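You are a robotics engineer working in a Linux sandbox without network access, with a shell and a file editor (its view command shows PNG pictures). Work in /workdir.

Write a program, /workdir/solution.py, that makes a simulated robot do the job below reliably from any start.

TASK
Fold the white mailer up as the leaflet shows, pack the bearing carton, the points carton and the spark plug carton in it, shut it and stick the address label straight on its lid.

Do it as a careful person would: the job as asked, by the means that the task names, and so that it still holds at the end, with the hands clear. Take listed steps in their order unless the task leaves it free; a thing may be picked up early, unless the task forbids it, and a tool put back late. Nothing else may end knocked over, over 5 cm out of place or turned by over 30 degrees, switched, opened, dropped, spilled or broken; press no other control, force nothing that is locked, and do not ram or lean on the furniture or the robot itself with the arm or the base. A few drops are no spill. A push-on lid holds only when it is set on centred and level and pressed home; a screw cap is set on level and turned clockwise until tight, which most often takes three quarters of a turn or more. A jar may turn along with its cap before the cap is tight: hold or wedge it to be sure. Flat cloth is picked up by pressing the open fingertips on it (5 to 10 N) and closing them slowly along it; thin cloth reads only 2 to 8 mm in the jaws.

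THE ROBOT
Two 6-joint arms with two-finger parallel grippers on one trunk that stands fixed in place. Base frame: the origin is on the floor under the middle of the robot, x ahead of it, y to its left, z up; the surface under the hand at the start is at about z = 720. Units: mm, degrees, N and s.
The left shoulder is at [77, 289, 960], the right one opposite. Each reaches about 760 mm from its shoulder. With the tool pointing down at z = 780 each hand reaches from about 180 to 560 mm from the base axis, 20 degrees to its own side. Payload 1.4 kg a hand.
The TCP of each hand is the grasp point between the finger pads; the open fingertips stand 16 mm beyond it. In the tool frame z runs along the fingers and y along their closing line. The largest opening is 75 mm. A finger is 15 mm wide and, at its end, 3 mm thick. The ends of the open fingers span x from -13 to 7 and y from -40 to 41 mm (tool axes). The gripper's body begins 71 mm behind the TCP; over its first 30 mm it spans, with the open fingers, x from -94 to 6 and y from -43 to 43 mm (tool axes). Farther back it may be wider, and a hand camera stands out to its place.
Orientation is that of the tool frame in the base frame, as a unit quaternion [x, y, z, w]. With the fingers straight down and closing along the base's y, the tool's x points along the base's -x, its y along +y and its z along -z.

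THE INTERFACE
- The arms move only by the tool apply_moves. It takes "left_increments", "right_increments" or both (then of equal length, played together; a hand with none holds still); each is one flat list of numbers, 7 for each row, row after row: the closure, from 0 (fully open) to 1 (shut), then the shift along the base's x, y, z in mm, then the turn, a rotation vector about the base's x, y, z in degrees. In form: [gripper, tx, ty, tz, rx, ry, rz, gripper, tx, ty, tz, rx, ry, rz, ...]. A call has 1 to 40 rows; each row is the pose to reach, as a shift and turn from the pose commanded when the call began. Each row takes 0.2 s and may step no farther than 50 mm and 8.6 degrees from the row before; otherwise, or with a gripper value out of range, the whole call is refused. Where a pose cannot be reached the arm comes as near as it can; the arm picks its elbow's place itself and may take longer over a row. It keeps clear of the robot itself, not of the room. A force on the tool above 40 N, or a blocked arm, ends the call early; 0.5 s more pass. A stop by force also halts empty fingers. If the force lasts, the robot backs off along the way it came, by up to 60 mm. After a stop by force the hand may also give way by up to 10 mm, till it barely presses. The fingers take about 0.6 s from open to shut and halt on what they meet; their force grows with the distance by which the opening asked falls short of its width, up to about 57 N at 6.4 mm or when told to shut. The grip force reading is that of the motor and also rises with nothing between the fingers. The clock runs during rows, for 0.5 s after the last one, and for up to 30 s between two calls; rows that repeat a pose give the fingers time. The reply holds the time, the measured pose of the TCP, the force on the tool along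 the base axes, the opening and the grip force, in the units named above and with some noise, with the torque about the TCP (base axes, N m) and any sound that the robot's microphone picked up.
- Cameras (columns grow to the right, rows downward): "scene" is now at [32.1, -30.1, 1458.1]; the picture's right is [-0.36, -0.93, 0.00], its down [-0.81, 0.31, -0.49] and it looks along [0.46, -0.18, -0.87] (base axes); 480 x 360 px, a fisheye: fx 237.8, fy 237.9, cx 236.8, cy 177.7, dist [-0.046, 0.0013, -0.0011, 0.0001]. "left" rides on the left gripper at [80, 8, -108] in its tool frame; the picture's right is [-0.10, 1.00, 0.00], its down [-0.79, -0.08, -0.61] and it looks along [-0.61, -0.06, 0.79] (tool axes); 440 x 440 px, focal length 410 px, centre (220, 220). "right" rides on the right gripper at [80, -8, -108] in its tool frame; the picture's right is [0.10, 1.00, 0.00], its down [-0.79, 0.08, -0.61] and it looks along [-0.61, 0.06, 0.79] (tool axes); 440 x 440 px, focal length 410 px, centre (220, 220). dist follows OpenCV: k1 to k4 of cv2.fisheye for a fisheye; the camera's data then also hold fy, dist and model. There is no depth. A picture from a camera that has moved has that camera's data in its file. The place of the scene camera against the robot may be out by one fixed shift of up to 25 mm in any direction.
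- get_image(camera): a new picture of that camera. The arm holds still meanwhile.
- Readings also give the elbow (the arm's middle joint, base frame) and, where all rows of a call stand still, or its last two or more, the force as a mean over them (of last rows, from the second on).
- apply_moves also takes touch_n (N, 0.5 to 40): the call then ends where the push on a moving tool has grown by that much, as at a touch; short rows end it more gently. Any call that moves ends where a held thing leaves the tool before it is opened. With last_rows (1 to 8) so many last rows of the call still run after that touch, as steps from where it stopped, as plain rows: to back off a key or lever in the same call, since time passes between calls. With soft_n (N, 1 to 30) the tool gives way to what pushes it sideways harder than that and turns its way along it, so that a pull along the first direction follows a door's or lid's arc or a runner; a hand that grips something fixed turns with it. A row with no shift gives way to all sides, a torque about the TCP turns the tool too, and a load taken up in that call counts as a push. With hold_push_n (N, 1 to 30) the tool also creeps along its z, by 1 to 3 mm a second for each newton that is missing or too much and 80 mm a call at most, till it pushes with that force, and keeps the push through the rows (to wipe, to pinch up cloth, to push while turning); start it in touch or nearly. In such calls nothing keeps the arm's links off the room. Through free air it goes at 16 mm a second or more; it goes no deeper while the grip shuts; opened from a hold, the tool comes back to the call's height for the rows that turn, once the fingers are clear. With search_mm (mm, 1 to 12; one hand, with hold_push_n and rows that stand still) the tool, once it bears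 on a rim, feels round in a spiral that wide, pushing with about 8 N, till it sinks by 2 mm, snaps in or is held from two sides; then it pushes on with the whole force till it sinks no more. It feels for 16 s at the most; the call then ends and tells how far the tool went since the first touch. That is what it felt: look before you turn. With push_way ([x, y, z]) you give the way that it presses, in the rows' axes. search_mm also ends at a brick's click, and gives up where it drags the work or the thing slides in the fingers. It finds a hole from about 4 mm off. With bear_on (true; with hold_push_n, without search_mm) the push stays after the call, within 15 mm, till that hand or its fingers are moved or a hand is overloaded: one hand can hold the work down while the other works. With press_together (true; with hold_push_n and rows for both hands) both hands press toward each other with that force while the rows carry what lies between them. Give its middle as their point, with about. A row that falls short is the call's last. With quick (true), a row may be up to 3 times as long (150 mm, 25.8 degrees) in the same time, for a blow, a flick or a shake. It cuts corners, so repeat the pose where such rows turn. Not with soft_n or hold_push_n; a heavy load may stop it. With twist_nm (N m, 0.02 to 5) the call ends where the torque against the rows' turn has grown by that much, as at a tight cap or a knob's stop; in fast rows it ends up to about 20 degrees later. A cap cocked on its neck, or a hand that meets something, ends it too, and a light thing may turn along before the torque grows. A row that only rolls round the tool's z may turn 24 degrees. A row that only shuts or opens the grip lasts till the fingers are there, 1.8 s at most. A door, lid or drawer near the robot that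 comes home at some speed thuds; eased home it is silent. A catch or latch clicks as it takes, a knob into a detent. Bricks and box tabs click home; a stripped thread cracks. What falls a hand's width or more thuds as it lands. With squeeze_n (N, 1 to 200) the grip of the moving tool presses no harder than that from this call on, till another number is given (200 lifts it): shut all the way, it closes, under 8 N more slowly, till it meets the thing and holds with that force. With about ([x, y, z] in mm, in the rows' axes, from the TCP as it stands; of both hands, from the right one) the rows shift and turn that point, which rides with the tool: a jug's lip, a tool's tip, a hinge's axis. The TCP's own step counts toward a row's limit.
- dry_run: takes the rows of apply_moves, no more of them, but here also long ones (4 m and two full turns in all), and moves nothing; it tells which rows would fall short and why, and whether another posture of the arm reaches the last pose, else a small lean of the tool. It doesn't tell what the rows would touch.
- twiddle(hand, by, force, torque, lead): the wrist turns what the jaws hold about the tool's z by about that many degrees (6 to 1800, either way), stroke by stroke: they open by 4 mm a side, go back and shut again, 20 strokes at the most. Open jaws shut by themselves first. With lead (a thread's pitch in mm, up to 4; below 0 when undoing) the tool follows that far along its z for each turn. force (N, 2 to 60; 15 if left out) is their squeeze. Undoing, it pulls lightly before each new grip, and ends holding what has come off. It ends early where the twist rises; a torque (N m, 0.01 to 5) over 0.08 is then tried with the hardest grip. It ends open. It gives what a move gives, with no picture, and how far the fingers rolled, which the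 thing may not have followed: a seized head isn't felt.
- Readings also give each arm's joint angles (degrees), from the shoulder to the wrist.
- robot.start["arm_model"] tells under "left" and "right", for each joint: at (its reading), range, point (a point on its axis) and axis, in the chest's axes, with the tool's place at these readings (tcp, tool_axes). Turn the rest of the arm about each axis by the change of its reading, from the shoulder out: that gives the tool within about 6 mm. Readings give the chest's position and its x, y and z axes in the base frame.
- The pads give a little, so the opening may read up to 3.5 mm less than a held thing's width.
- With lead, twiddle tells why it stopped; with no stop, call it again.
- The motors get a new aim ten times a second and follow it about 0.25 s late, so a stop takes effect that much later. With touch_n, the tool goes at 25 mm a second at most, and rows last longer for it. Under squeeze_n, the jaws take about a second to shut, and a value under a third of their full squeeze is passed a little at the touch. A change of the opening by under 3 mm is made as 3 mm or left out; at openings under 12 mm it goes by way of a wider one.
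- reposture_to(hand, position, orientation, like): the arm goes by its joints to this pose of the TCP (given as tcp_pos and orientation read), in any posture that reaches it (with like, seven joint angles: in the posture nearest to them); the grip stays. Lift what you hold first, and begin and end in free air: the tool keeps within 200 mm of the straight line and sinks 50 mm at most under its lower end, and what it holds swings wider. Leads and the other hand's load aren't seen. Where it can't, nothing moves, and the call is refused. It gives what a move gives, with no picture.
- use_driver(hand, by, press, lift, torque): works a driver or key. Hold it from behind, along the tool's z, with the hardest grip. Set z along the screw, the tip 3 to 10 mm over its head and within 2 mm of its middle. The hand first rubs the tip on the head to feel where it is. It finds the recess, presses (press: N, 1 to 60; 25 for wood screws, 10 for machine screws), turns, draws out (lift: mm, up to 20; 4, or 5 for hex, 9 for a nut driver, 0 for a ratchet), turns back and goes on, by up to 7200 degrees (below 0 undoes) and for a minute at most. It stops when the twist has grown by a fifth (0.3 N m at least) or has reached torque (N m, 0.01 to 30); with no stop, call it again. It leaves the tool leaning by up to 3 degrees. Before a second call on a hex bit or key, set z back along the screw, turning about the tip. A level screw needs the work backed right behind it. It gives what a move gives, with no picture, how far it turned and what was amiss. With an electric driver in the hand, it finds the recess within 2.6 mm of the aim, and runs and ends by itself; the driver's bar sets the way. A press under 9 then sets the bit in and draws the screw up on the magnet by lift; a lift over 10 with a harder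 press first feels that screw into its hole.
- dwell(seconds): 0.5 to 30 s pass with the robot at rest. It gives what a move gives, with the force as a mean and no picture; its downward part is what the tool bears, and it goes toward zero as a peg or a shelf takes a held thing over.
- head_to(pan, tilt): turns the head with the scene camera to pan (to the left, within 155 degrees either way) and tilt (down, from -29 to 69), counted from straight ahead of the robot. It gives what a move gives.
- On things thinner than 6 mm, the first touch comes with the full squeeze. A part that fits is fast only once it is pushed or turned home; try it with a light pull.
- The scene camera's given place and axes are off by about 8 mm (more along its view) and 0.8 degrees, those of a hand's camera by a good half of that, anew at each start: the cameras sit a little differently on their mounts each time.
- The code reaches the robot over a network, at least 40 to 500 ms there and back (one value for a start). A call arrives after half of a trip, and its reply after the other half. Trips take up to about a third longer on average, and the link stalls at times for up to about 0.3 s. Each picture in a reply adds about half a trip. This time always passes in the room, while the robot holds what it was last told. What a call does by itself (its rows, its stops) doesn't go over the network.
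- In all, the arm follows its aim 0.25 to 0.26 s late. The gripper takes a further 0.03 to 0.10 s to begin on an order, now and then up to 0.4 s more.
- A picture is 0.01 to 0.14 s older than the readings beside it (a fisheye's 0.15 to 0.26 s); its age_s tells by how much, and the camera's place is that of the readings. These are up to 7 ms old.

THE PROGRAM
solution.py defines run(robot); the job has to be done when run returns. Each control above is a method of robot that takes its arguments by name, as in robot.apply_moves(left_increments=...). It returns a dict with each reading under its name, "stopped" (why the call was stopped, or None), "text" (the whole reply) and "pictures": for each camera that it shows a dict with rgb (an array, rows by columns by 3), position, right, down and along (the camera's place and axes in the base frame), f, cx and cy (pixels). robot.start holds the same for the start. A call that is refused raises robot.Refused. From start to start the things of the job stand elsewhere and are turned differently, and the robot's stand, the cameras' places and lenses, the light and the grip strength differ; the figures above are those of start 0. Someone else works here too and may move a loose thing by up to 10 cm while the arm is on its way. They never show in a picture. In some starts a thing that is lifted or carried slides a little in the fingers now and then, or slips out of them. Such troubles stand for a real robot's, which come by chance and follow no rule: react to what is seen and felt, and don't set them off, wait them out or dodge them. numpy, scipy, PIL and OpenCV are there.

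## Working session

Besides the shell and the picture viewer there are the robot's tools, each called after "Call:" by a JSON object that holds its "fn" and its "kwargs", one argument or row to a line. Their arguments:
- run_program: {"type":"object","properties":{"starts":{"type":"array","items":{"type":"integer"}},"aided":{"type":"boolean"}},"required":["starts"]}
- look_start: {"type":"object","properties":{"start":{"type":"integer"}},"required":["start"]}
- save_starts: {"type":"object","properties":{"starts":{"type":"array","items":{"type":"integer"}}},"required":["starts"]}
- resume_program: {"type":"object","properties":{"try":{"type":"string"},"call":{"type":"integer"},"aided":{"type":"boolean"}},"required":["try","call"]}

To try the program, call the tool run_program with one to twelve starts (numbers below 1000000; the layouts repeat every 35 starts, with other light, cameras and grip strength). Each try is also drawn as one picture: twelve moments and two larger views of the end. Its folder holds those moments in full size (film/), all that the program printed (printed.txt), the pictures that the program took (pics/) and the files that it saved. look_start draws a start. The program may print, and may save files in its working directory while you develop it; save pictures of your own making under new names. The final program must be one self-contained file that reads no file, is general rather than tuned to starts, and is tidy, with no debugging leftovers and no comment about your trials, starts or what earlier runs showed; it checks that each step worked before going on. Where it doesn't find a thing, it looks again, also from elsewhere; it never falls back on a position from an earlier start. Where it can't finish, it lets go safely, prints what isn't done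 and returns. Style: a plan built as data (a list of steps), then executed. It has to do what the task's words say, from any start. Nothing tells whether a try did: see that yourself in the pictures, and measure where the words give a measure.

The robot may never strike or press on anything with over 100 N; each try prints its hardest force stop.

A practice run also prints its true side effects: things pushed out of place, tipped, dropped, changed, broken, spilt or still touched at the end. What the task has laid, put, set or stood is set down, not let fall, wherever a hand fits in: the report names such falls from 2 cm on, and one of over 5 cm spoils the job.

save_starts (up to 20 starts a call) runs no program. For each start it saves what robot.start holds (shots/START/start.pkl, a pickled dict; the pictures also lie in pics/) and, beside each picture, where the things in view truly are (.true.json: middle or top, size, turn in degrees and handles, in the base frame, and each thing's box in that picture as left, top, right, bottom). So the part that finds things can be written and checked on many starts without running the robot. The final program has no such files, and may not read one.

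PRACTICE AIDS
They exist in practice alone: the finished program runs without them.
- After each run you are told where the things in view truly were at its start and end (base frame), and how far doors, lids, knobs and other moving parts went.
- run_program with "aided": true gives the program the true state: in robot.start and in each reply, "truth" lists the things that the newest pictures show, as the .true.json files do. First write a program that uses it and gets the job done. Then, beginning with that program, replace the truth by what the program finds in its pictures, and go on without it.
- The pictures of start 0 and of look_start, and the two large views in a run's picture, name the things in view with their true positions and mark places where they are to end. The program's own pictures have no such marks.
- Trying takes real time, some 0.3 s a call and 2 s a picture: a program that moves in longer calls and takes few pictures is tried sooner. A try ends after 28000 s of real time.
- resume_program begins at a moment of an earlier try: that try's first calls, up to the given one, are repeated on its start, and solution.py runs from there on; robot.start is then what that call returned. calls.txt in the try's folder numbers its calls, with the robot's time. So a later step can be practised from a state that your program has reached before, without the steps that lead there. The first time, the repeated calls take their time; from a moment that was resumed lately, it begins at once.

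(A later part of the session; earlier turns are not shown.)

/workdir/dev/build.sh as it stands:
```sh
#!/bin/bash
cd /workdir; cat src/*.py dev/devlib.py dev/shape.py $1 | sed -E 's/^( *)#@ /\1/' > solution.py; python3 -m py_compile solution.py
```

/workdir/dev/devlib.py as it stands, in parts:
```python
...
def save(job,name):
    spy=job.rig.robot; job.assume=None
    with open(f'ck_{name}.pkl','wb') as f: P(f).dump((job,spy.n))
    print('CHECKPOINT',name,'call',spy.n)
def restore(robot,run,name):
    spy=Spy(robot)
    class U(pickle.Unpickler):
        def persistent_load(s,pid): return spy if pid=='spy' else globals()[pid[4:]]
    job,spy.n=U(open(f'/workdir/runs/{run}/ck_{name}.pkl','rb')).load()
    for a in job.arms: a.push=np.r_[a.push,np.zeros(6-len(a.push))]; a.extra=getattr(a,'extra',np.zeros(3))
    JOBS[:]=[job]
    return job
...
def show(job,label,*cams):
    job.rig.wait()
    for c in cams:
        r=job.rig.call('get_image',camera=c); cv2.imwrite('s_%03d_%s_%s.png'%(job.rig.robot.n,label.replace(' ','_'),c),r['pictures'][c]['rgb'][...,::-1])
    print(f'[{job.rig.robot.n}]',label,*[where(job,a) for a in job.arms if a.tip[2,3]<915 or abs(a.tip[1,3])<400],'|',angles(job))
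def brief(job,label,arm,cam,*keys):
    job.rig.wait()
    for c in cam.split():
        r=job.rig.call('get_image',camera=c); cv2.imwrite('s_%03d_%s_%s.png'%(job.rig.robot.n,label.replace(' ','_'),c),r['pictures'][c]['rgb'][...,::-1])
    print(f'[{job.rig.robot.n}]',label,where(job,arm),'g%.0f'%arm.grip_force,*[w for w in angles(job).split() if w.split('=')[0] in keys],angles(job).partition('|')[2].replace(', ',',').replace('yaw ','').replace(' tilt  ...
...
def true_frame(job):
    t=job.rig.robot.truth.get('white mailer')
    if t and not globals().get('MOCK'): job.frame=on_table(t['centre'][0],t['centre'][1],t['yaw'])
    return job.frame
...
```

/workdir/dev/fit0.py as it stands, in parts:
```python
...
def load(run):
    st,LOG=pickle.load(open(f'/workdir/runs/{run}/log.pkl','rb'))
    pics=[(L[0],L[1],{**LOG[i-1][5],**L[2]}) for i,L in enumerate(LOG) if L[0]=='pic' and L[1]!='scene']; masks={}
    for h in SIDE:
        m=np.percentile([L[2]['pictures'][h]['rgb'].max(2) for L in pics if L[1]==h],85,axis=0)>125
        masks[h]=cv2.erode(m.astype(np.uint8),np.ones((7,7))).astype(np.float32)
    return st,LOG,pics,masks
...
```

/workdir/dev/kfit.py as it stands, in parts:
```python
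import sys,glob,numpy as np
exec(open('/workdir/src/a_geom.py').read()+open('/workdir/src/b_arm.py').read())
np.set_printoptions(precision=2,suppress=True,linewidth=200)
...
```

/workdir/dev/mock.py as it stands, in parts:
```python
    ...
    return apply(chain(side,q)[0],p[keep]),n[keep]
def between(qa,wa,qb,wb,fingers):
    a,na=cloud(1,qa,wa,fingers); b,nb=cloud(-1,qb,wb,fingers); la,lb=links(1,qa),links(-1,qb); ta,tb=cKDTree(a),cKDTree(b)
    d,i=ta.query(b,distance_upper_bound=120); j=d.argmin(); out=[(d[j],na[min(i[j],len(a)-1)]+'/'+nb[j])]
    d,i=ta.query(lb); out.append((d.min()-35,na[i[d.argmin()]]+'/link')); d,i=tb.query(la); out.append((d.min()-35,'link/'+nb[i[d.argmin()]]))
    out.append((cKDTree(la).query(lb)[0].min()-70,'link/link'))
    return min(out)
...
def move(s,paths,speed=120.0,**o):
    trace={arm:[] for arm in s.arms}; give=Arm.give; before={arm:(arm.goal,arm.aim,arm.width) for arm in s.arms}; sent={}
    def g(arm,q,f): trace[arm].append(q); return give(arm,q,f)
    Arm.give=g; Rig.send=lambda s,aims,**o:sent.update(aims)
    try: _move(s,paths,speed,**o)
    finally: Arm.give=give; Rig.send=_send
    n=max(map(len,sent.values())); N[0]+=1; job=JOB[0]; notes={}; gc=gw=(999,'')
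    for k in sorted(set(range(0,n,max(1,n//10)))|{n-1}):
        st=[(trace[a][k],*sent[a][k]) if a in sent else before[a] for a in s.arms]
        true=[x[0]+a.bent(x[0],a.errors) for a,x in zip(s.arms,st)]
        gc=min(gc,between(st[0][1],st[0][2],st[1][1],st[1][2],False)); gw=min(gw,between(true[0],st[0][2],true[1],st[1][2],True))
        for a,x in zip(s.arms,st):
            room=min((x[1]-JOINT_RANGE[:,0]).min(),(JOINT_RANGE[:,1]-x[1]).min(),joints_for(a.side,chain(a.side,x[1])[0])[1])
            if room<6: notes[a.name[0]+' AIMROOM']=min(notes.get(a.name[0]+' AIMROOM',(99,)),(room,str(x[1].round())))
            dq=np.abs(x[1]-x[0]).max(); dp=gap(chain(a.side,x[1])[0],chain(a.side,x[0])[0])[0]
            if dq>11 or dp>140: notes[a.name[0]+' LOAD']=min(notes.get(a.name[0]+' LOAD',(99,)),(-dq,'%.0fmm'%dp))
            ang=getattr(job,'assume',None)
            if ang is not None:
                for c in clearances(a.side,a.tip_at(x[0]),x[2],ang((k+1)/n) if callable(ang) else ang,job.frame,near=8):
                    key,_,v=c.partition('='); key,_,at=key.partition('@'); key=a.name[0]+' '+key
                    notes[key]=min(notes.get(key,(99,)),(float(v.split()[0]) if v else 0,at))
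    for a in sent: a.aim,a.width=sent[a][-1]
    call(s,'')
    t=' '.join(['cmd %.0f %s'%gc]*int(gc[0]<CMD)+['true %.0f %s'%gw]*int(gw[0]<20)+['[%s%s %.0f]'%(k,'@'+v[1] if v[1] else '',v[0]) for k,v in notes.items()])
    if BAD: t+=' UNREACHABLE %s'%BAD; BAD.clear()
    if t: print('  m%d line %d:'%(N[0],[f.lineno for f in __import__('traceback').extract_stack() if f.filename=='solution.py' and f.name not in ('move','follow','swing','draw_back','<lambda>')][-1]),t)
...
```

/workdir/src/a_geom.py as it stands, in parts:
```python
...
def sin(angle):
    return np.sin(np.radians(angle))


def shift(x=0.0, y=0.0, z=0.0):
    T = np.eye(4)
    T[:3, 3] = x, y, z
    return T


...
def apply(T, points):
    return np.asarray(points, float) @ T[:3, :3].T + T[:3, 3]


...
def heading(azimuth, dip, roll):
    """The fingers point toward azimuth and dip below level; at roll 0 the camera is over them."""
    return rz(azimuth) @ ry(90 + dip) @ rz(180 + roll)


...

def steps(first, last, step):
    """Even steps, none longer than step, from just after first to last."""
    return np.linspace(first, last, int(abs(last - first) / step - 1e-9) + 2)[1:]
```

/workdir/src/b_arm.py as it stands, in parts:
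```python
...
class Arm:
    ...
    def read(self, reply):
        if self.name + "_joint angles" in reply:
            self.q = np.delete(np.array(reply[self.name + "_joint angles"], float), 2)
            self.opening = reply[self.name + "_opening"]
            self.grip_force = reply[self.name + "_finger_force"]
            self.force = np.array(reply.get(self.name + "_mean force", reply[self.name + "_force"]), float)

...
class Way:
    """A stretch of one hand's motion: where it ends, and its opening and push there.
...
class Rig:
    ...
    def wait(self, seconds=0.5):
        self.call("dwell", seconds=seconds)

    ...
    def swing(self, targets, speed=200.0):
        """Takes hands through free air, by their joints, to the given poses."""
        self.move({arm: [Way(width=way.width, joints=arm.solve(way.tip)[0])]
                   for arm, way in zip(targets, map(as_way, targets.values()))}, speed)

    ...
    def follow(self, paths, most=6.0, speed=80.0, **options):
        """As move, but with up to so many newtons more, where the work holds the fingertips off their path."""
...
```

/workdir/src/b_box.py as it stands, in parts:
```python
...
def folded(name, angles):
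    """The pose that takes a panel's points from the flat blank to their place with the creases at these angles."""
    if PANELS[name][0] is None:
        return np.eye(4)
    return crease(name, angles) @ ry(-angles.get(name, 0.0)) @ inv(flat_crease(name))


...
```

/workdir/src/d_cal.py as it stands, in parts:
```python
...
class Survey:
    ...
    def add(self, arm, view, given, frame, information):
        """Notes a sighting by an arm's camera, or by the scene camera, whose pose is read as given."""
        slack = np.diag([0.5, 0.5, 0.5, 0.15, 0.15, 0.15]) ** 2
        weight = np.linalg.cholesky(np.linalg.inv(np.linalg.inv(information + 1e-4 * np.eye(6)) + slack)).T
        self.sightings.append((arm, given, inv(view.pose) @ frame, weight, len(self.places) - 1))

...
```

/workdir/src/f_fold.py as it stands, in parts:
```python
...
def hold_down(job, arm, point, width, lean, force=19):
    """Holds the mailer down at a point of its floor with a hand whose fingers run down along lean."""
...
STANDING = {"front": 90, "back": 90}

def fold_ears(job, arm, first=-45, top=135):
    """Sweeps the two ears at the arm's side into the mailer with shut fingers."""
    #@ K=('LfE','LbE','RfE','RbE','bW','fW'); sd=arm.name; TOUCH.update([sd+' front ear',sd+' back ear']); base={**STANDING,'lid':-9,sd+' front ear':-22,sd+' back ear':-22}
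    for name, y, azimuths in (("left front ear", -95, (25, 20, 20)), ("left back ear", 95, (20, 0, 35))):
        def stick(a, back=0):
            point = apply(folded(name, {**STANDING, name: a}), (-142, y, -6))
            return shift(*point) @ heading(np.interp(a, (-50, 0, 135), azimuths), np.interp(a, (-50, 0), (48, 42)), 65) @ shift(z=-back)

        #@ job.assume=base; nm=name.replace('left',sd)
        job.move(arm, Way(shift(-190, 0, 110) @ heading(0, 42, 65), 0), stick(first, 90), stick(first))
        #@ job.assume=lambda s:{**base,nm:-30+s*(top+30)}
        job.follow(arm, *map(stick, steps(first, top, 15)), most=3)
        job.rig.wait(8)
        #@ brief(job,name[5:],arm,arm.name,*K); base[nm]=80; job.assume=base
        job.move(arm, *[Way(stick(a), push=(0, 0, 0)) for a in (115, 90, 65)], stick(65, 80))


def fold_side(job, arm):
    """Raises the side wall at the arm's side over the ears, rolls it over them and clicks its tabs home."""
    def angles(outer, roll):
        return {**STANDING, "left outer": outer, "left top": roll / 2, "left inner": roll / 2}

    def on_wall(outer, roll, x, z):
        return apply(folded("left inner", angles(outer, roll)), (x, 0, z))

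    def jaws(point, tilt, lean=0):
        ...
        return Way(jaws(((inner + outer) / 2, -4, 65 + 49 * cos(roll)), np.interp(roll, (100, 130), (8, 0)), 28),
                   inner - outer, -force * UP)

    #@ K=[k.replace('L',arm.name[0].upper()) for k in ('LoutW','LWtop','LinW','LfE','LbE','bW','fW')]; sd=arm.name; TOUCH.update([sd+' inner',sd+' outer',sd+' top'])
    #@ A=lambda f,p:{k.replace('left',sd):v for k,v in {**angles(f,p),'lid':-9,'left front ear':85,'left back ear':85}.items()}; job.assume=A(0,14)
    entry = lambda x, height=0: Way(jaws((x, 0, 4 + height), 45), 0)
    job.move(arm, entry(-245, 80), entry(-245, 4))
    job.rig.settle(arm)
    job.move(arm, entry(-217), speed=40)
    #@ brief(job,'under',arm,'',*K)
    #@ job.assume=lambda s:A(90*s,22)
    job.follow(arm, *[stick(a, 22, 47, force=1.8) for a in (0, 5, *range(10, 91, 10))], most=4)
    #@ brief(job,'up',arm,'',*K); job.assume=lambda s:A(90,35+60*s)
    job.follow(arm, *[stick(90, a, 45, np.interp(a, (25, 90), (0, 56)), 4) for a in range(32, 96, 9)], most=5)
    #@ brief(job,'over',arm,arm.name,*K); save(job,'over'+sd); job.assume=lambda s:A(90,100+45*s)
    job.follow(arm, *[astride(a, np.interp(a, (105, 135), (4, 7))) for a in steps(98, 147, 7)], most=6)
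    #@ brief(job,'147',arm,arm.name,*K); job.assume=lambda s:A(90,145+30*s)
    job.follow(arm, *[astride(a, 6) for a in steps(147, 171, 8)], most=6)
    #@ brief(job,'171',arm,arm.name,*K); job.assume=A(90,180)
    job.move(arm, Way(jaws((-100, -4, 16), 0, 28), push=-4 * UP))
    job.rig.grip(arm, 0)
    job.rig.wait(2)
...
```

```bash
cd /workdir && python3 -c "
import json,glob
for f in sorted(glob.glob('shots/18/**/*.true.json',recursive=True))[:3]:
    print(f)
    for t in json.load(open(f))['things']: print('  ',{k:v for k,v in t.items() if k!='box'})
" | cut -c1-330 | head -60
```

```text
shots/18/pics/000_left.true.json
   {'name': 'white mailer', 'centre': [434.0, 31.0, 721.0], 'size': [206.0, 123.0, 3.0], 'yaw': -88.0, 'tilt': 0, 'foot_top_z': [720.0, 723.0]}
   {'name': 'bearing carton', 'centre': [612.0, 225.0, 729.0], 'size': [52.0, 52.0, 18.0], 'yaw': 66.0, 'tilt': 0, 'foot_top_z': [720.0, 738.0]}
   {'name': 'white mailer inside', 'top': [438.0, 31.0, 723.0], 'size': [162.0, 96.0], 'yaw': -88.0}
   {'name': 'points carton', 'centre': [446.0, -271.0, 730.0], 'size': [60.0, 40.0, 20.0], 'yaw': -70.0, 'tilt': 0, 'foot_top_z': [720.0, 740.0]}
   {'name': 'spark plug carton', 'centre': [565.0, 334.0, 732.0], 'size': [88.0, 24.0, 24.0], 'yaw': -166.0, 'tilt': 0, 'foot_top_z': [720.0, 744.0]}
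   {'name': 'address label', 'centre': [598.0, -321.0, 795.0], 'size': [60.0, 90.0, 0.0], 'yaw': -72.0, 'tilt': 0, 'foot_top_z': [794.0, 796.0]}
   {'name': 'white mailer right front ear', 'centre': [347.0, -100.0, 721.0], 'handles': [[352.0, -121.0, 721.0]], 'moves': 'turns', 'axis': [-1.0, -0.03, 0.0], 'pivot': [344.0, -72.0, 721.0], 'now': -0.0, 'shut_open': [90.0, 0.0]}
   {'name': 'white mailer front wall', 'centre': [342.0, 28.0, 721.0], 'moves': 'turns', 'axis': [-0.03, 1.0, 0.0], 'pivot': [372.0, 29.0, 721.0], 'now': 0.0, 'shut_open': [90.0, 0.0]}
   {'name': 'white mailer right outer wall', 'centre': [438.0, -103.0, 721.0], 'moves': 'turns', 'axis': [-1.0, -0.03, 0.0], 'pivot': [437.0, -73.0, 721.0], 'now': 0.0, 'shut_open': [90.0, 0.0]}
   {'name': 'white mailer right wall top', 'centre': [439.0, -137.0, 721.0], 'moves': 'turns', 'axis': [-1.0, -0.03, 0.0], 'pivot': [439.0, -134.0, 721.0], 'now': 0.0, 'shut_open': [90.0, 0.0]}
   {'name': 'white mailer right inner wall', 'centre': [440.0, -171.0, 721.0], 'handles': [[441.0, -193.0, 721.0]], 'moves': 'turns', 'axis': [-1.0, -0.03, 0.0], 'pivot': [439.0, -140.0, 721.0], 'now': 0.0, 'shut_open': [90.0, 0.0]}
   {'name': 'white mailer left front ear', 'centre': [339.0, 155.0, 721.0], 'handles': [[343.0, 177.0, 721.0]], 'moves': 'turns', 'axis': [1.0, 0.03, 0.0], 'pivot': [338.0, 128.0, 721.0], 'now': -0.0, 'shut_open': [90.0, 0.0]}
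   {'name': 'white mailer right back ear', 'centre': [529.0, -94.0, 721.0], 'handles': [[525.0, -116.0, 721.0]], 'moves': 'turns', 'axis': [-1.0, -0.03, 0.0], 'pivot': [530.0, -66.0, 721.0], 'now': 0.0, 'shut_open': [90.0, 0.0]}
   {'name': 'white mailer left inner wall', 'centre': [428.0, 232.0, 721.0], 'handles': [[427.0, 254.0, 721.0]], 'moves': 'turns', 'axis': [1.0, 0.03, 0.0], 'pivot': [429.0, 202.0, 721.0], 'now': 0.0, 'shut_open': [90.0, 0.0]}
   {'name': 'white mailer back wall', 'centre': [526.0, 33.0, 721.0], 'moves': 'turns', 'axis': [0.03, -1.0, 0.0], 'pivot': [495.0, 32.0, 721.0], 'now': -0.0, 'shut_open': [90.0, 0.0]}
   {'name': 'white mailer left outer wall', 'centre': [430.0, 164.0, 721.0], 'moves': 'turns', 'axis': [1.0, 0.03, 0.0], 'pivot': [431.0, 134.0, 721.0], 'now': 0.0, 'shut_open': [90.0, 0.0]}
shots/18/pics/000_right.true.json
   {'name': 'white mailer', 'centre': [434.0, 31.0, 721.0], 'size': [206.0, 123.0, 3.0], 'yaw': -88.0, 'tilt': 0, 'foot_top_z': [720.0, 723.0]}
   {'name': 'bearing carton', 'centre': [612.0, 225.0, 729.0], 'size': [52.0, 52.0, 18.0], 'yaw': 66.0, 'tilt': 0, 'foot_top_z': [720.0, 738.0]}
   {'name': 'white mailer inside', 'top': [438.0, 31.0, 723.0], 'size': [162.0, 96.0], 'yaw': -88.0}
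   {'name': 'points carton', 'centre': [446.0, -271.0, 730.0], 'size': [60.0, 40.0, 20.0], 'yaw': -70.0, 'tilt': 0, 'foot_top_z': [720.0, 740.0]}
   {'name': 'spark plug carton', 'centre': [565.0, 334.0, 732.0], 'size': [88.0, 24.0, 24.0], 'yaw': -166.0, 'tilt': 0, 'foot_top_z': [720.0, 744.0]}
   {'name': 'address label', 'centre': [598.0, -321.0, 795.0], 'size': [60.0, 90.0, 0.0], 'yaw': -72.0, 'tilt': 0, 'foot_top_z': [794.0, 796.0]}
   {'name': 'white mailer right front ear', 'centre': [347.0, -100.0, 721.0], 'handles': [[352.0, -121.0, 721.0]], 'moves': 'turns', 'axis': [-1.0, -0.03, 0.0], 'pivot': [344.0, -72.0, 721.0], 'now': -0.0, 'shut_open': [90.0, 0.0]}
   {'name': 'white mailer front wall', 'centre': [342.0, 28.0, 721.0], 'moves': 'turns', 'axis': [-0.03, 1.0, 0.0], 'pivot': [372.0, 29.0, 721.0], 'now': 0.0, 'shut_open': [90.0, 0.0]}
   {'name': 'white mailer right outer wall', 'centre': [438.0, -103.0, 721.0], 'moves': 'turns', 'axis': [-1.0, -0.03, 0.0], 'pivot': [437.0, -73.0, 721.0], 'now': 0.0, 'shut_open': [90.0, 0.0]}
   {'name': 'white mailer right wall top', 'centre': [439.0, -137.0, 721.0], 'moves': 'turns', 'axis': [-1.0, -0.03, 0.0], 'pivot': [439.0, -134.0, 721.0], 'now': 0.0, 'shut_open': [90.0, 0.0]}
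   {'name': 'white mailer right inner wall', 'centre': [440.0, -171.0, 721.0], 'handles': [[441.0, -193.0, 721.0]], 'moves': 'turns', 'axis': [-1.0, -0.03, 0.0], 'pivot': [439.0, -140.0, 721.0], 'now': 0.0, 'shut_open': [90.0, 0.0]}
   {'name': 'white mailer left front ear', 'centre': [339.0, 155.0, 721.0], 'handles': [[343.0, 177.0, 721.0]], 'moves': 'turns', 'axis': [1.0, 0.03, 0.0], 'pivot': [338.0, 128.0, 721.0], 'now': -0.0, 'shut_open': [90.0, 0.0]}
   {'name': 'white mailer right back ear', 'centre': [529.0, -94.0, 721.0], 'handles': [[525.0, -116.0, 721.0]], 'moves': 'turns', 'axis': [-1.0, -0.03, 0.0], 'pivot': [530.0, -66.0, 721.0], 'now': 0.0, 'shut_open': [90.0, 0.0]}
   {'name': 'white mailer left inner wall', 'centre': [428.0, 232.0, 721.0], 'handles': [[427.0, 254.0, 721.0]], 'moves': 'turns', 'axis': [1.0, 0.03, 0.0], 'pivot': [429.0, 202.0, 721.0], 'now': 0.0, 'shut_open': [90.0, 0.0]}
   {'name': 'white mailer back wall', 'centre': [526.0, 33.0, 721.0], 'moves': 'turns', 'axis': [0.03, -1.0, 0.0], 'pivot': [495.0, 32.0, 721.0], 'now': -0.0, 'shut_open': [90.0, 0.0]}
   {'name': 'white mailer left outer wall', 'centre': [430.0, 164.0, 721.0], 'moves': 'turns', 'axis': [1.0, 0.03, 0.0], 'pivot': [431.0, 134.0, 721.0], 'now': 0.0, 'shut_open': [90.0, 0.0]}
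shots/18/pics/000_scene.true.json
   {'name': 'white mailer', 'centre': [434.0, 31.0, 721.0], 'size': [206.0, 123.0, 3.0], 'yaw': -88.0, 'tilt': 0, 'foot_top_z': [720.0, 723.0]}
   {'name': 'bearing carton', 'centre': [612.0, 225.0, 729.0], 'size': [52.0, 52.0, 18.0], 'yaw': 66.0, 'tilt': 0, 'foot_top_z': [720.0, 738.0]}
   {'name': 'white mailer inside', 'top': [438.0, 31.0, 723.0], 'size': [162.0, 96.0], 'yaw': -88.0}
   {'name': 'points carton', 'centre': [446.0, -271.0, 730.0], 'size': [60.0, 40.0, 20.0], 'yaw': -70.0, 'tilt': 0, 'foot_top_z': [720.0, 740.0]}
   {'name': 'spark plug carton', 'centre': [565.0, 334.0, 732.0], 'size': [88.0, 24.0, 24.0], 'yaw': -166.0, 'tilt': 0, 'foot_top_z': [720.0, 744.0]}
   {'name': 'address label', 'centre': [598.0, -321.0, 795.0], 'size': [60.0, 90.0, 0.0], 'yaw': -72.0, 'tilt': 0, 'foot_top_z': [794.0, 796.0]}
   {'name': 'white mailer right front ear', 'centre': [347.0, -100.0, 721.0], 'handles': [[352.0, -121.0, 721.0]], 'moves': 'turns', 'axis': [-1.0, -0.03, 0.0], 'pivot': [344.0, -72.0, 721.0], 'now': -0.0, 'shut_open': [90.0, 0.0]}
   {'name': 'white mailer front wall', 'centre': [342.0, 28.0, 721.0], 'moves': 'turns', 'axis': [-0.03, 1.0, 0.0], 'pivot': [372.0, 29.0, 721.0], 'now': 0.0, 'shut_open': [90.0, 0.0]}
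   {'name': 'white mailer right outer wall', 'centre': [438.0, -103.0, 721.0], 'moves': 'turns', 'axis': [-1.0, -0.03, 0.0], 'pivot': [437.0, -73.0, 721.0], 'now': 0.0, 'shut_open': [90.0, 0.0]}
   {'name': 'white mailer right wall top', 'centre': [439.0, -137.0, 721.0], 'moves': 'turns', 'axis': [-1.0, -0.03, 0.0], 'pivot': [439.0, -134.0, 721.0], 'now': 0.0, 'shut_open': [90.0, 0.0]}
   {'name': 'white mailer right inner wall', 'centre': [440.0, -171.0, 721.0], 'handles': [[441.0, -193.0, 721.0]], 'moves': 'turns', 'axis': [-1.0, -0.03, 0.0], 'pivot': [439.0, -140.0, 721.0], 'now': 0.0, 'shut_open': [90.0, 0.0]}
   {'name': 'white mailer left front ear', 'centre': [339.0, 155.0, 721.0], 'handles': [[343.0, 177.0, 721.0]], 'moves': 'turns', 'axis': [1.0, 0.03, 0.0], 'pivot': [338.0, 128.0, 721.0], 'now': -0.0, 'shut_open': [90.0, 0.0]}
   {'name': 'white mailer right back ear', 'centre': [529.0, -94.0, 721.0], 'handles': [[525.0, -116.0, 721.0]], 'moves': 'turns', 'axis': [-1.0, -0.03, 0.0], 'pivot': [530.0, -66.0, 721.0], 'now': 0.0, 'shut_open': [90.0, 0.0]}
   {'name': 'white mailer left inner wall', 'centre': [428.0, 232.0, 721.0], 'handles': [[427.0, 254.0, 721.0]], 'moves': 'turns', 'axis': [1.0, 0.03, 0.0], 'pivot': [429.0, 202.0, 721.0], 'now': 0.0, 'shut_open': [90.0, 0.0]}
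   {'name': 'white mailer back wall', 'centre': [526.0, 33.0, 721.0], 'moves': 'turns', 'axis': [0.03, -1.0, 0.0], 'pivot': [495.0, 32.0, 721.0], 'now': -0.0, 'shut_open': [90.0, 0.0]}
   {'name': 'white mailer left outer wall', 'centre': [430.0, 164.0, 721.0], 'moves': 'turns', 'axis': [1.0, 0.03, 0.0], 'pivot': [431.0, 134.0, 721.0], 'now': 0.0, 'shut_open': [90.0, 0.0]}
```

View /workdir/runs/048_start18/film.png

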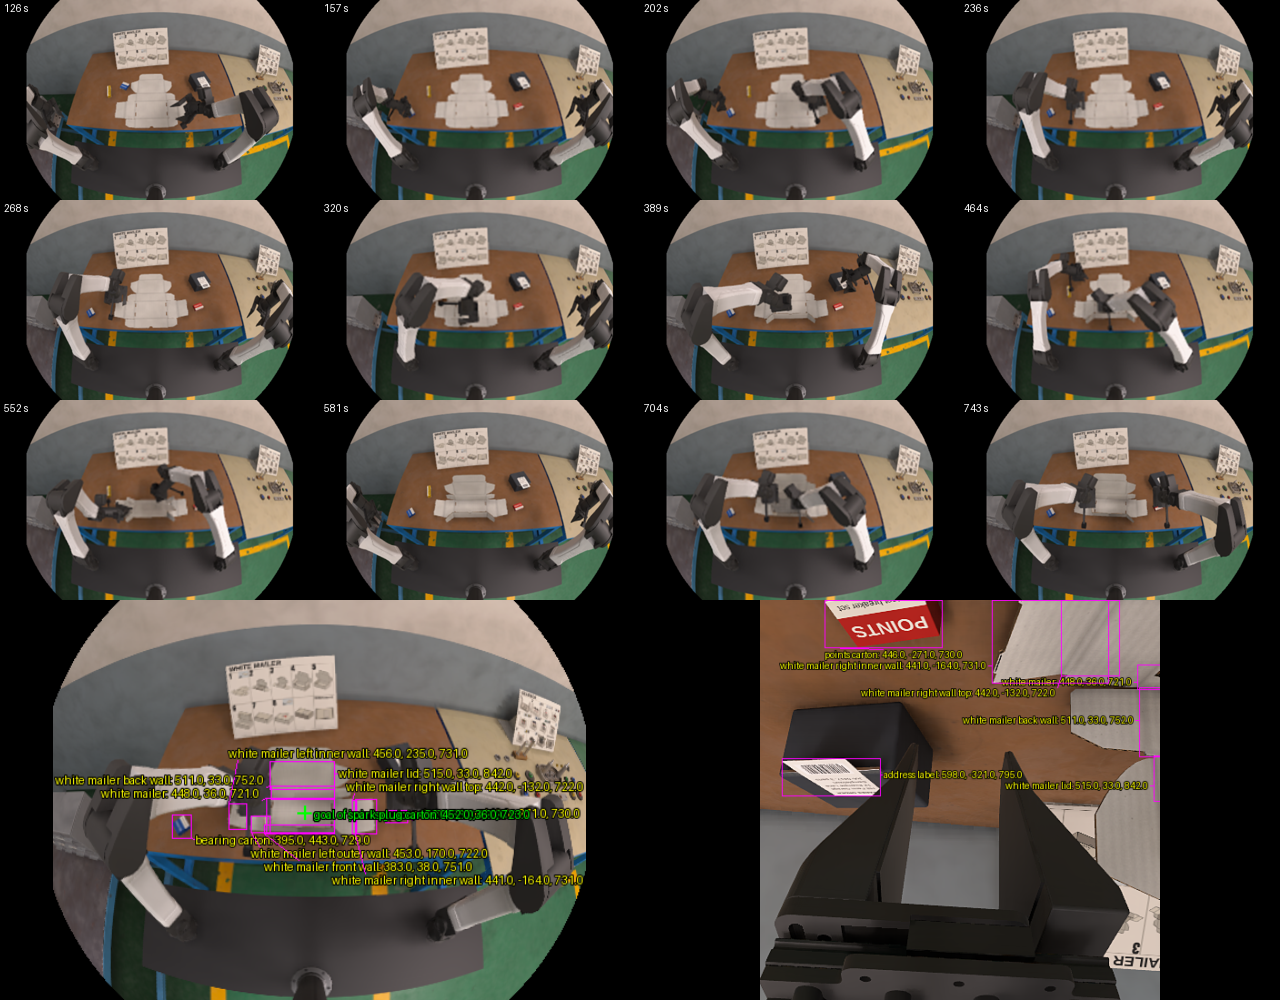

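```bash
cd /workdir && python3 - <<'EOF'
s=open('src/f_fold.py').read()
a=s.index('def fold_ears'); b=s.index('def fold_side')
new='''EAR_SWEEPS = {      # the ear's angle, and the fingers' heading as they push it
    "left back ear": ((-40, 0, 40, 90), (20, -8, 40, 78), (50, 10, 38, 90), (80, 28, 32, 102), (135, 48, 30, 118), (165, 58, 30, 132)),
    "left front ear": ((-65, 50, 65, 70), (-10, 60, 58, 70), (50, 32, 52, 45), (110, 2, 55, 15), (165, -28, 50, -28))}


def fold_ear(job, arm, name, first, top=165):
    """Sweeps an ear into the mailer with shut fingers."""
    def stick(a, back=0):
        point = apply(folded(name, {**STANDING, name: a}), (-141, 92 if "back" in name else -92, -5))
        return shift(*point) @ heading(*between(a, EAR_SWEEPS[name])) @ shift(z=-back)

    #@ K=('LfE','LbE','RfE','RbE','bW','fW'); sd=arm.name; nm=name.replace('left',sd); TOUCH.add(nm); base=dict(job.assume)
    job.move(arm, Way(shift(z=40) @ stick(first, 70), 0), stick(first, 50), stick(first))
    #@ job.assume=lambda s:{**base,nm:max(base[nm],first+s*(top-first))}
    job.follow(arm, *map(stick, steps(first, top, 15)), most=3)
    job.rig.wait(8)
    #@ brief(job,name[5:],arm,arm.name,*K); job.assume=lambda s:{**base,nm:max(95,top-s*(top-70))}
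    job.move(arm, *[Way(stick(a), push=(0, 0, 0)) for a in steps(top, 70, 20)])
    #@ job.assume={**base,nm:95}
    job.move(arm, stick(70, 80))


def right_walls(job, arm):
    """Folding the ears pushes the front and back walls out; this pushes them upright again."""
    #@ K=('LfE','LbE','RfE','RbE','bW','fW','lid'); TOUCH.update(['front','back'])
    for sign, facing in ((-1, heading(35, 45, 60)), (1, heading(-15, 28, 80))):
        stick = lambda y, back=0: shift(-86, sign * y, 44) @ facing @ shift(z=-back)
        job.move(arm, stick(88, 110), stick(88))
        job.move(arm, stick(62), Way(push=(0, -sign * 1.5, 0)), speed=40)
        #@ brief(job,'nudged',arm,'',*K)
        job.move(arm, Way(stick(82), push=(0, 0, 0)), stick(82, 110))
    #@ brief(job,'walls',arm,'',*K)


'''
s=s[:a]+new+s[b:]
s=s.replace('''    job.move(arm, entry(-217), speed=40)''','''    job.move(arm, entry(-213), speed=40)''')
s=s.replace('''*[stick(a, 22, 47, force=1.8) for a in (0, 5, *range(10, 91, 10))], most=4)''','''*[stick(a, 30, np.interp(a, (60, 90), (32, 40)), force=2) for a in (0, 5, *range(10, 91, 10))], most=4)''')
s=s.replace("A(90*s,22)","A(90*s,30)").replace("range(32, 96, 9)","steps(32, 95, 9)")
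open('src/f_fold.py','w').write(s)
s=open('src/a_geom.py').read()
s=s.replace('''def steps(first''','''def between(x, table):
    """The rest of a table's row, interpolated at the value x of its first column."""
    table = np.asarray(table, float)
    return [np.interp(x, table[:, 0], column) for column in table.T[1:]]


def steps(first''')
open('src/a_geom.py','w').write(s)
s=open('dev/mock.py').read()
s=s.replace('def between(','def hgap(').replace('min(gc,between(','min(gc,hgap(').replace('min(gw,between(','min(gw,hgap(')
open('dev/mock.py','w').write(s)
EOF
cat > dev/x.py <<'EOF'
def run(robot):
    job=restore(robot,'048_start18','FB')
    rig,L,R=job.rig,job.left,job.right
    job.assume={**STANDING,'lid':-3,'right inner':19,'left inner':19,'left front ear':-42,'right front ear':-42,'left back ear':-14,'right back ear':-14}
    release=hold_down(job,R,(-20,12),36,(sin(33),sin(18))); brief(job,'hold',R,'scene','fW','bW'); true_frame(job)
    job.swing(L,Way(shift(-220, 60, 140) @ heading(0, 42, 80), 0))
    fold_ear(job,L,'left back ear',-38); fold_ear(job,L,'left front ear',-65); save(job,'ears')
    right_walls(job,L); save(job,'walls')
    fold_side(job,L); release(); save(job,'left'); show(job,'end','scene')
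EOF
dev/build.sh dev/x.py && python3 dev/mock.py 35
```

```text
  m1 line 856: [r tuck:plate@73 1] [r right wing:f2@46 5]
  m2 line 857: [r tuck:plate@73 1] [r lid:plate@73 -1] [r tuck:wrist@165 -1]
  m3 line 859: [r front:plate@78 3] [r lid:plate@73 -1] [r tuck:wrist@158 0]
-- hold
  m4 line 1209: [r front:plate@78 3] [r lid:plate@89 -1] [r tuck:wrist@160 0] [l AIMROOM@[-11.  68.  41.  87.  45.  -8.] 1] [l ROOM 8]
  m5 line 988: [l AIMROOM@[ -6.  84.  12.  95.  42. -11.] -7] [l ROOM 7] [r front:plate@78 3] [r lid:plate@89 -1] [r tuck:wrist@160 0] UNREACHABLE {'left': (1, [-6.0, 80.0, 22.0, 87.0, 42.0, -10.0])}
  m6 line 990: [r front:plate@78 3] [r lid:plate@89 -1] [r tuck:wrist@160 0] [l left back ear:f2@21 -1] [l left wing:plate@73 6]
-- back ear
  m7 line 993: [r front:plate@78 3] [r lid:plate@89 -1] [r tuck:wrist@160 0] [l left wing:plate@73 5]
  m8 line 995: [r front:plate@78 3] [r lid:plate@89 -1] [r tuck:wrist@160 0]
  m9 line 988: [r front:plate@78 3] [r lid:plate@89 -1] [r tuck:wrist@160 0] [l left front ear:f2@23 1]
  m10 line 990: [l left front ear:f2@20 -0] [r front:plate@78 3] [r lid:plate@89 -1] [r tuck:wrist@160 0]
-- front ear
  m11 line 993: [r front:plate@78 3] [r lid:plate@89 -1] [r tuck:wrist@160 0]
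  m12 line 995: [r front:plate@78 3] [r lid:plate@89 -1] [r tuck:wrist@160 0]
  m13 line 1003: [r front:plate@78 3] [r lid:plate@89 -1] [r tuck:wrist@160 0]
  m14 line 1004: [r front:plate@78 3] [r lid:plate@89 -1] [r tuck:wrist@160 0]
-- nudged
  m15 line 1006: [r front:plate@78 3] [r lid:plate@89 -1] [r tuck:wrist@160 0]
  m16 line 1003: [r front:plate@78 3] [r lid:plate@89 -1] [r tuck:wrist@160 0] [l AIMROOM@[ -6.  92.  12. 112.  36. -28.] -24] [l ROOM -9] [l left wing:plate@73 -1] [l back:f2@23 1] UNREACHABLE {'left': (-53, [3.0, 96.0, 13.0, 95.0, 32.0, -15.0])}
  m17 line 1004: [l AIMROOM@[  4.  97.  12.  95.  32. -14.] -7] [l back:f2@23 -1] [l left wing:f2@36 -1] [l ROOM 8] [r front:plate@78 3] [r lid:plate@89 -1] [r tuck:wrist@160 0] [l lid:f2@23 6] UNREACHABLE {'left': (-26, [3.0, 96.0, 13.0, 94.0, 32.0, -15.0])}
-- nudged
  m18 line 1006: [l AIMROOM@[ -7.  90.  12. 114.  37. -31.] -26] [l back:f2@23 -0] [l left wing:f2@36 -1] [l ROOM -11] [r front:plate@78 3] [r lid:plate@89 -1] [r tuck:wrist@160 0] UNREACHABLE {'left': (-86, [-6.0, 91.0, 13.0, 113.0, 36.0, -31.0])}
-- walls
  m19 line 1035: [l AIMROOM@[ -7.  81.  31. 102.  38. -29.] -14] [l ROOM -6] [r front:plate@78 3] [r lid:plate@73 -0] [r right front ear:cam@120 -1] UNREACHABLE {'left': (1, [-9.0, 70.0, 52.0, 87.0, 41.0, -26.0])}
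  m20 line 1037: [r front:plate@78 3] [r lid:plate@73 -0] [r right front ear:cam@120 -1]
-- under
  m21 line 1040: [l left inner:f2@29 -1] [r front:plate@78 3] [r lid:plate@73 -0] [r right front ear:cam@120 -1]
-- up
  m22 line 1042: true 0 f2/plate [r front:plate@78 3] [r lid:plate@73 -0] [r right front ear:cam@120 -1]
-- over
  m23 line 1044: true 0 f2/f1 [r front:plate@78 3] [r lid:plate@73 -0] [r right front ear:cam@120 -1] [l left outer:f1@21 3] [l left top:f1@34 3]
-- 147
  m24 line 1046: true 12 plate/f1 [l left outer:f1@30 3] [l left top:f1@41 3] [r front:plate@78 3] [r lid:plate@73 -0] [r right front ear:cam@120 -1]
-- 171
  m25 line 1048: [l left outer:f1@34 4] [l left top:f2@39 4] [r front:plate@78 3] [r lid:plate@73 -0] [r right front ear:cam@120 -1]
-- squeezed
  m26 line 1052: [l left back ear:f1@21 -1] [l left top:f2@41 -1] [r front:plate@78 3] [r lid:plate@73 -0] [r right front ear:cam@120 -1]
  m27 line 1054: true 12 plate/plate [r front:plate@78 3] [r lid:plate@73 -0] [r right front ear:cam@120 -1]
-- side done
  m28 line 1212: cmd 28 plate/plate [r front:plate@78 3] [r lid:plate@73 -0] [r right front ear:cam@120 -1]
-- end
```

```bash
cd /workdir && cat dev/plans.py; python3 -c "
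import json
for n in range(35):
    T={t['name']:t for t in json.load(open(f'shots/{n}/pics/000_scene.true.json'))['things']}
    f=lambda k:('%4d %4d %4d'%(*T[k]['centre'][:2],T[k]['yaw'])) if k in T else '      -       '
    print('%2d'%n,'|'.join(f(k) for k in ('white mailer','address label','bearing carton','points carton','spark plug carton')),[k for k in T if 'mailer' not in k and 'carton' not in k and 'label' not in k])
"; ls v
```

```text
import sys,json,pickle,glob
exec(''.join(open(f).read() for f in sorted(glob.glob('/workdir/src/[abc]_*.py'))))
ims=[]
xs=np.arange(1000,49,-3.5); ys=np.arange(600,-601,-3.5)
px=lambda p:np.c_[(600-p[:,1])/3.5,(1000-p[:,0])/3.5].round().astype(np.int32)
for n in range(int(sys.argv[1]),int(sys.argv[2])):
    s=pickle.load(open(f'shots/{n}/start.pkl','rb')); v=View(s['pictures']['scene'])
    im=np.ascontiguousarray(v.plan(shift(z=TABLE),xs,ys).transpose(1,0,2)[...,::-1]).astype(np.uint8)
    T={}
    for c in ('scene','left','right'):
        for t in json.load(open(f'shots/{n}/pics/000_{c}.true.json'))['things']: T[t['name']]=t
    for k,t in T.items():
        if k=='white mailer': cv2.polylines(im,[px(apply(on_table(*t['centre'][:2],t['yaw']),np.c_[BLANK,np.zeros(len(BLANK))]))],True,(255,0,255),1)
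        elif 'carton' in k or 'label' in k:
            a,b=np.array(t['size'][:2])/2; cv2.polylines(im,[px(apply(on_table(*t['centre'][:2],t['yaw']),[(a,b,0),(-a,b,0),(-a,-b,0),(a,-b,0)]))],True,(0,255,255),1)
    cv2.polylines(im,[px(apply(on_table(420,0,-90),np.c_[BLANK,np.zeros(len(BLANK))]))],True,(255,255,0),1)
    cv2.putText(im,str(n),(3,18),0,.7,(0,255,255),2); ims.append(im)
ims+=[0*ims[0]]*(-len(ims)%5)
cv2.imwrite('v/a.png',np.vstack([np.hstack(ims[i:i+5]) for i in range(0,len(ims),5)]))
 0  450  -81   85| 611 -418  -78| 496  320  100| 330 -422   -4| 368  302 -171 []
 1  404   12  142| 526 -297  -55| 477  356  154| 429 -454 -176| 336  278  -42 []
 2  520   16 -158| 490 -400  -59| 528  416  172| 355 -384   43| 374  336  151 []
 3  476  -25   -7| 550 -410  -61| 473  319   12| 383 -293   10| 315  345 -152 []
 4  485  -33   22| 461 -349  -94| 327  421   79| 580 -206  -93| 467  396  123 []
 5  423  -44 -143| 550 -438  -87| 378  324   14| 421 -365  152| 312  194  108 []
 6  374    7  -97| 566 -240 -102| 482  288  159| 425 -264  171| 390  443  -62 []
 7  351  -28  -76| 515 -323 -105| 418  266  -37| 332 -454  140| 502  387   68 []
 8  432  -30 -124| 504 -406  -52| 396  324  -97| 379 -433  -64| 384  237 -154 []
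 9  410   53 -112| 539 -308  -96| 385  300 -161| 421 -348  -92| 511  471   60 []
10  393   84  -98| 367 -410 -101| 230  126   79| 468 -229  122| 269  331  -75 []
11  366   42  -64| 400 -284  -87| 428  300   72| 315 -310    5| 335  475 -131 []
12  473  -91    2| 517 -296  -76| 568  318  -37| 318 -317 -130| 324  230   87 []
13  366   39  -25| 421 -384 -119| 466  377  -12| 291 -287   92| 283  360   71 []
14  314  -17  -68| 447 -369 -124| 411  326   74| 263 -471 -175| 253  385  135 []
15  412   12  -93| 531 -385 -126| 687  134    5| 349 -274  176| 585  192  161 []
16  413  143  155| 607 -332 -119| 421  309  161| 481 -197  162| 661  353  -44 []
17  461  112 -112| 649 -233  -92| 676  241  115| 573 -191  141| 626  393   44 []
18  434   31  -88| 598 -321  -72| 612  225   66| 446 -271  -70| 565  334 -166 []
19  478   53  -26| 437 -361  -78| 397  309 -157| 476 -175 -136| 372  438 -102 []
20  466   18   -2| 476 -234  -72|      -       | 258 -214  -15| 343  408 -162 []
21  426   30  -81| 558 -283  -92| 583  246  -21| 482 -301  -98| 401  323  136 []
22  511  171 -155| 526 -206  -95| 509  510 -103| 377  -37   72| 412  362 -145 []
23  394   14  -75| 352 -346  -59| 459  245  159| 249 -391  151| 448  362  -12 []
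24  489  101  168| 490 -304  -72| 308  253  -18| 296 -258 -133| 305  411  -93 []
25  359   28  -77| 566 -291  -93| 538  247   11| 383 -304  -19| 505  343  -59 []
26  377  -30  -96| 411 -348  -74| 580  225    2| 427 -455  -11| 397  281  -27 []
27  459  107 -164| 447 -333 -115| 529  338  -27| 340 -329  -49| 720  284   49 []
28  513   39  153| 508 -360  -90| 593  340   23| 327 -318   18| 502  377  145 []
29  427   -9 -148| 462 -402  -63| 474  259   61| 348 -418   -6| 472  389 -166 []
30  392  -21 -117| 513 -354 -115| 399  387  108| 357 -433 -108| 271  161 -115 []
31  380  -12  -66| 446 -386 -100| 583  279   85|      -       | 424  270  -91 []
32  398   80  -81| 620 -198  -95| 468  318   62| 440 -279  -17| 566  379 -151 []
33  416   17   -1| 568 -190  -60| 358  518  149| 255 -196 -106| 433  393  -76 []
34  459  -95   -2|      -       | 451  394 -117| 275 -342   -4| 280  291  -53 []
a.png
b.png
```

```bash
cd /workdir && python3 dev/plans.py 0 20 && cp v/a.png v/p1.png && python3 dev/plans.py 20 35 && cp v/a.png v/p2.png
```

```text
(no output)
```

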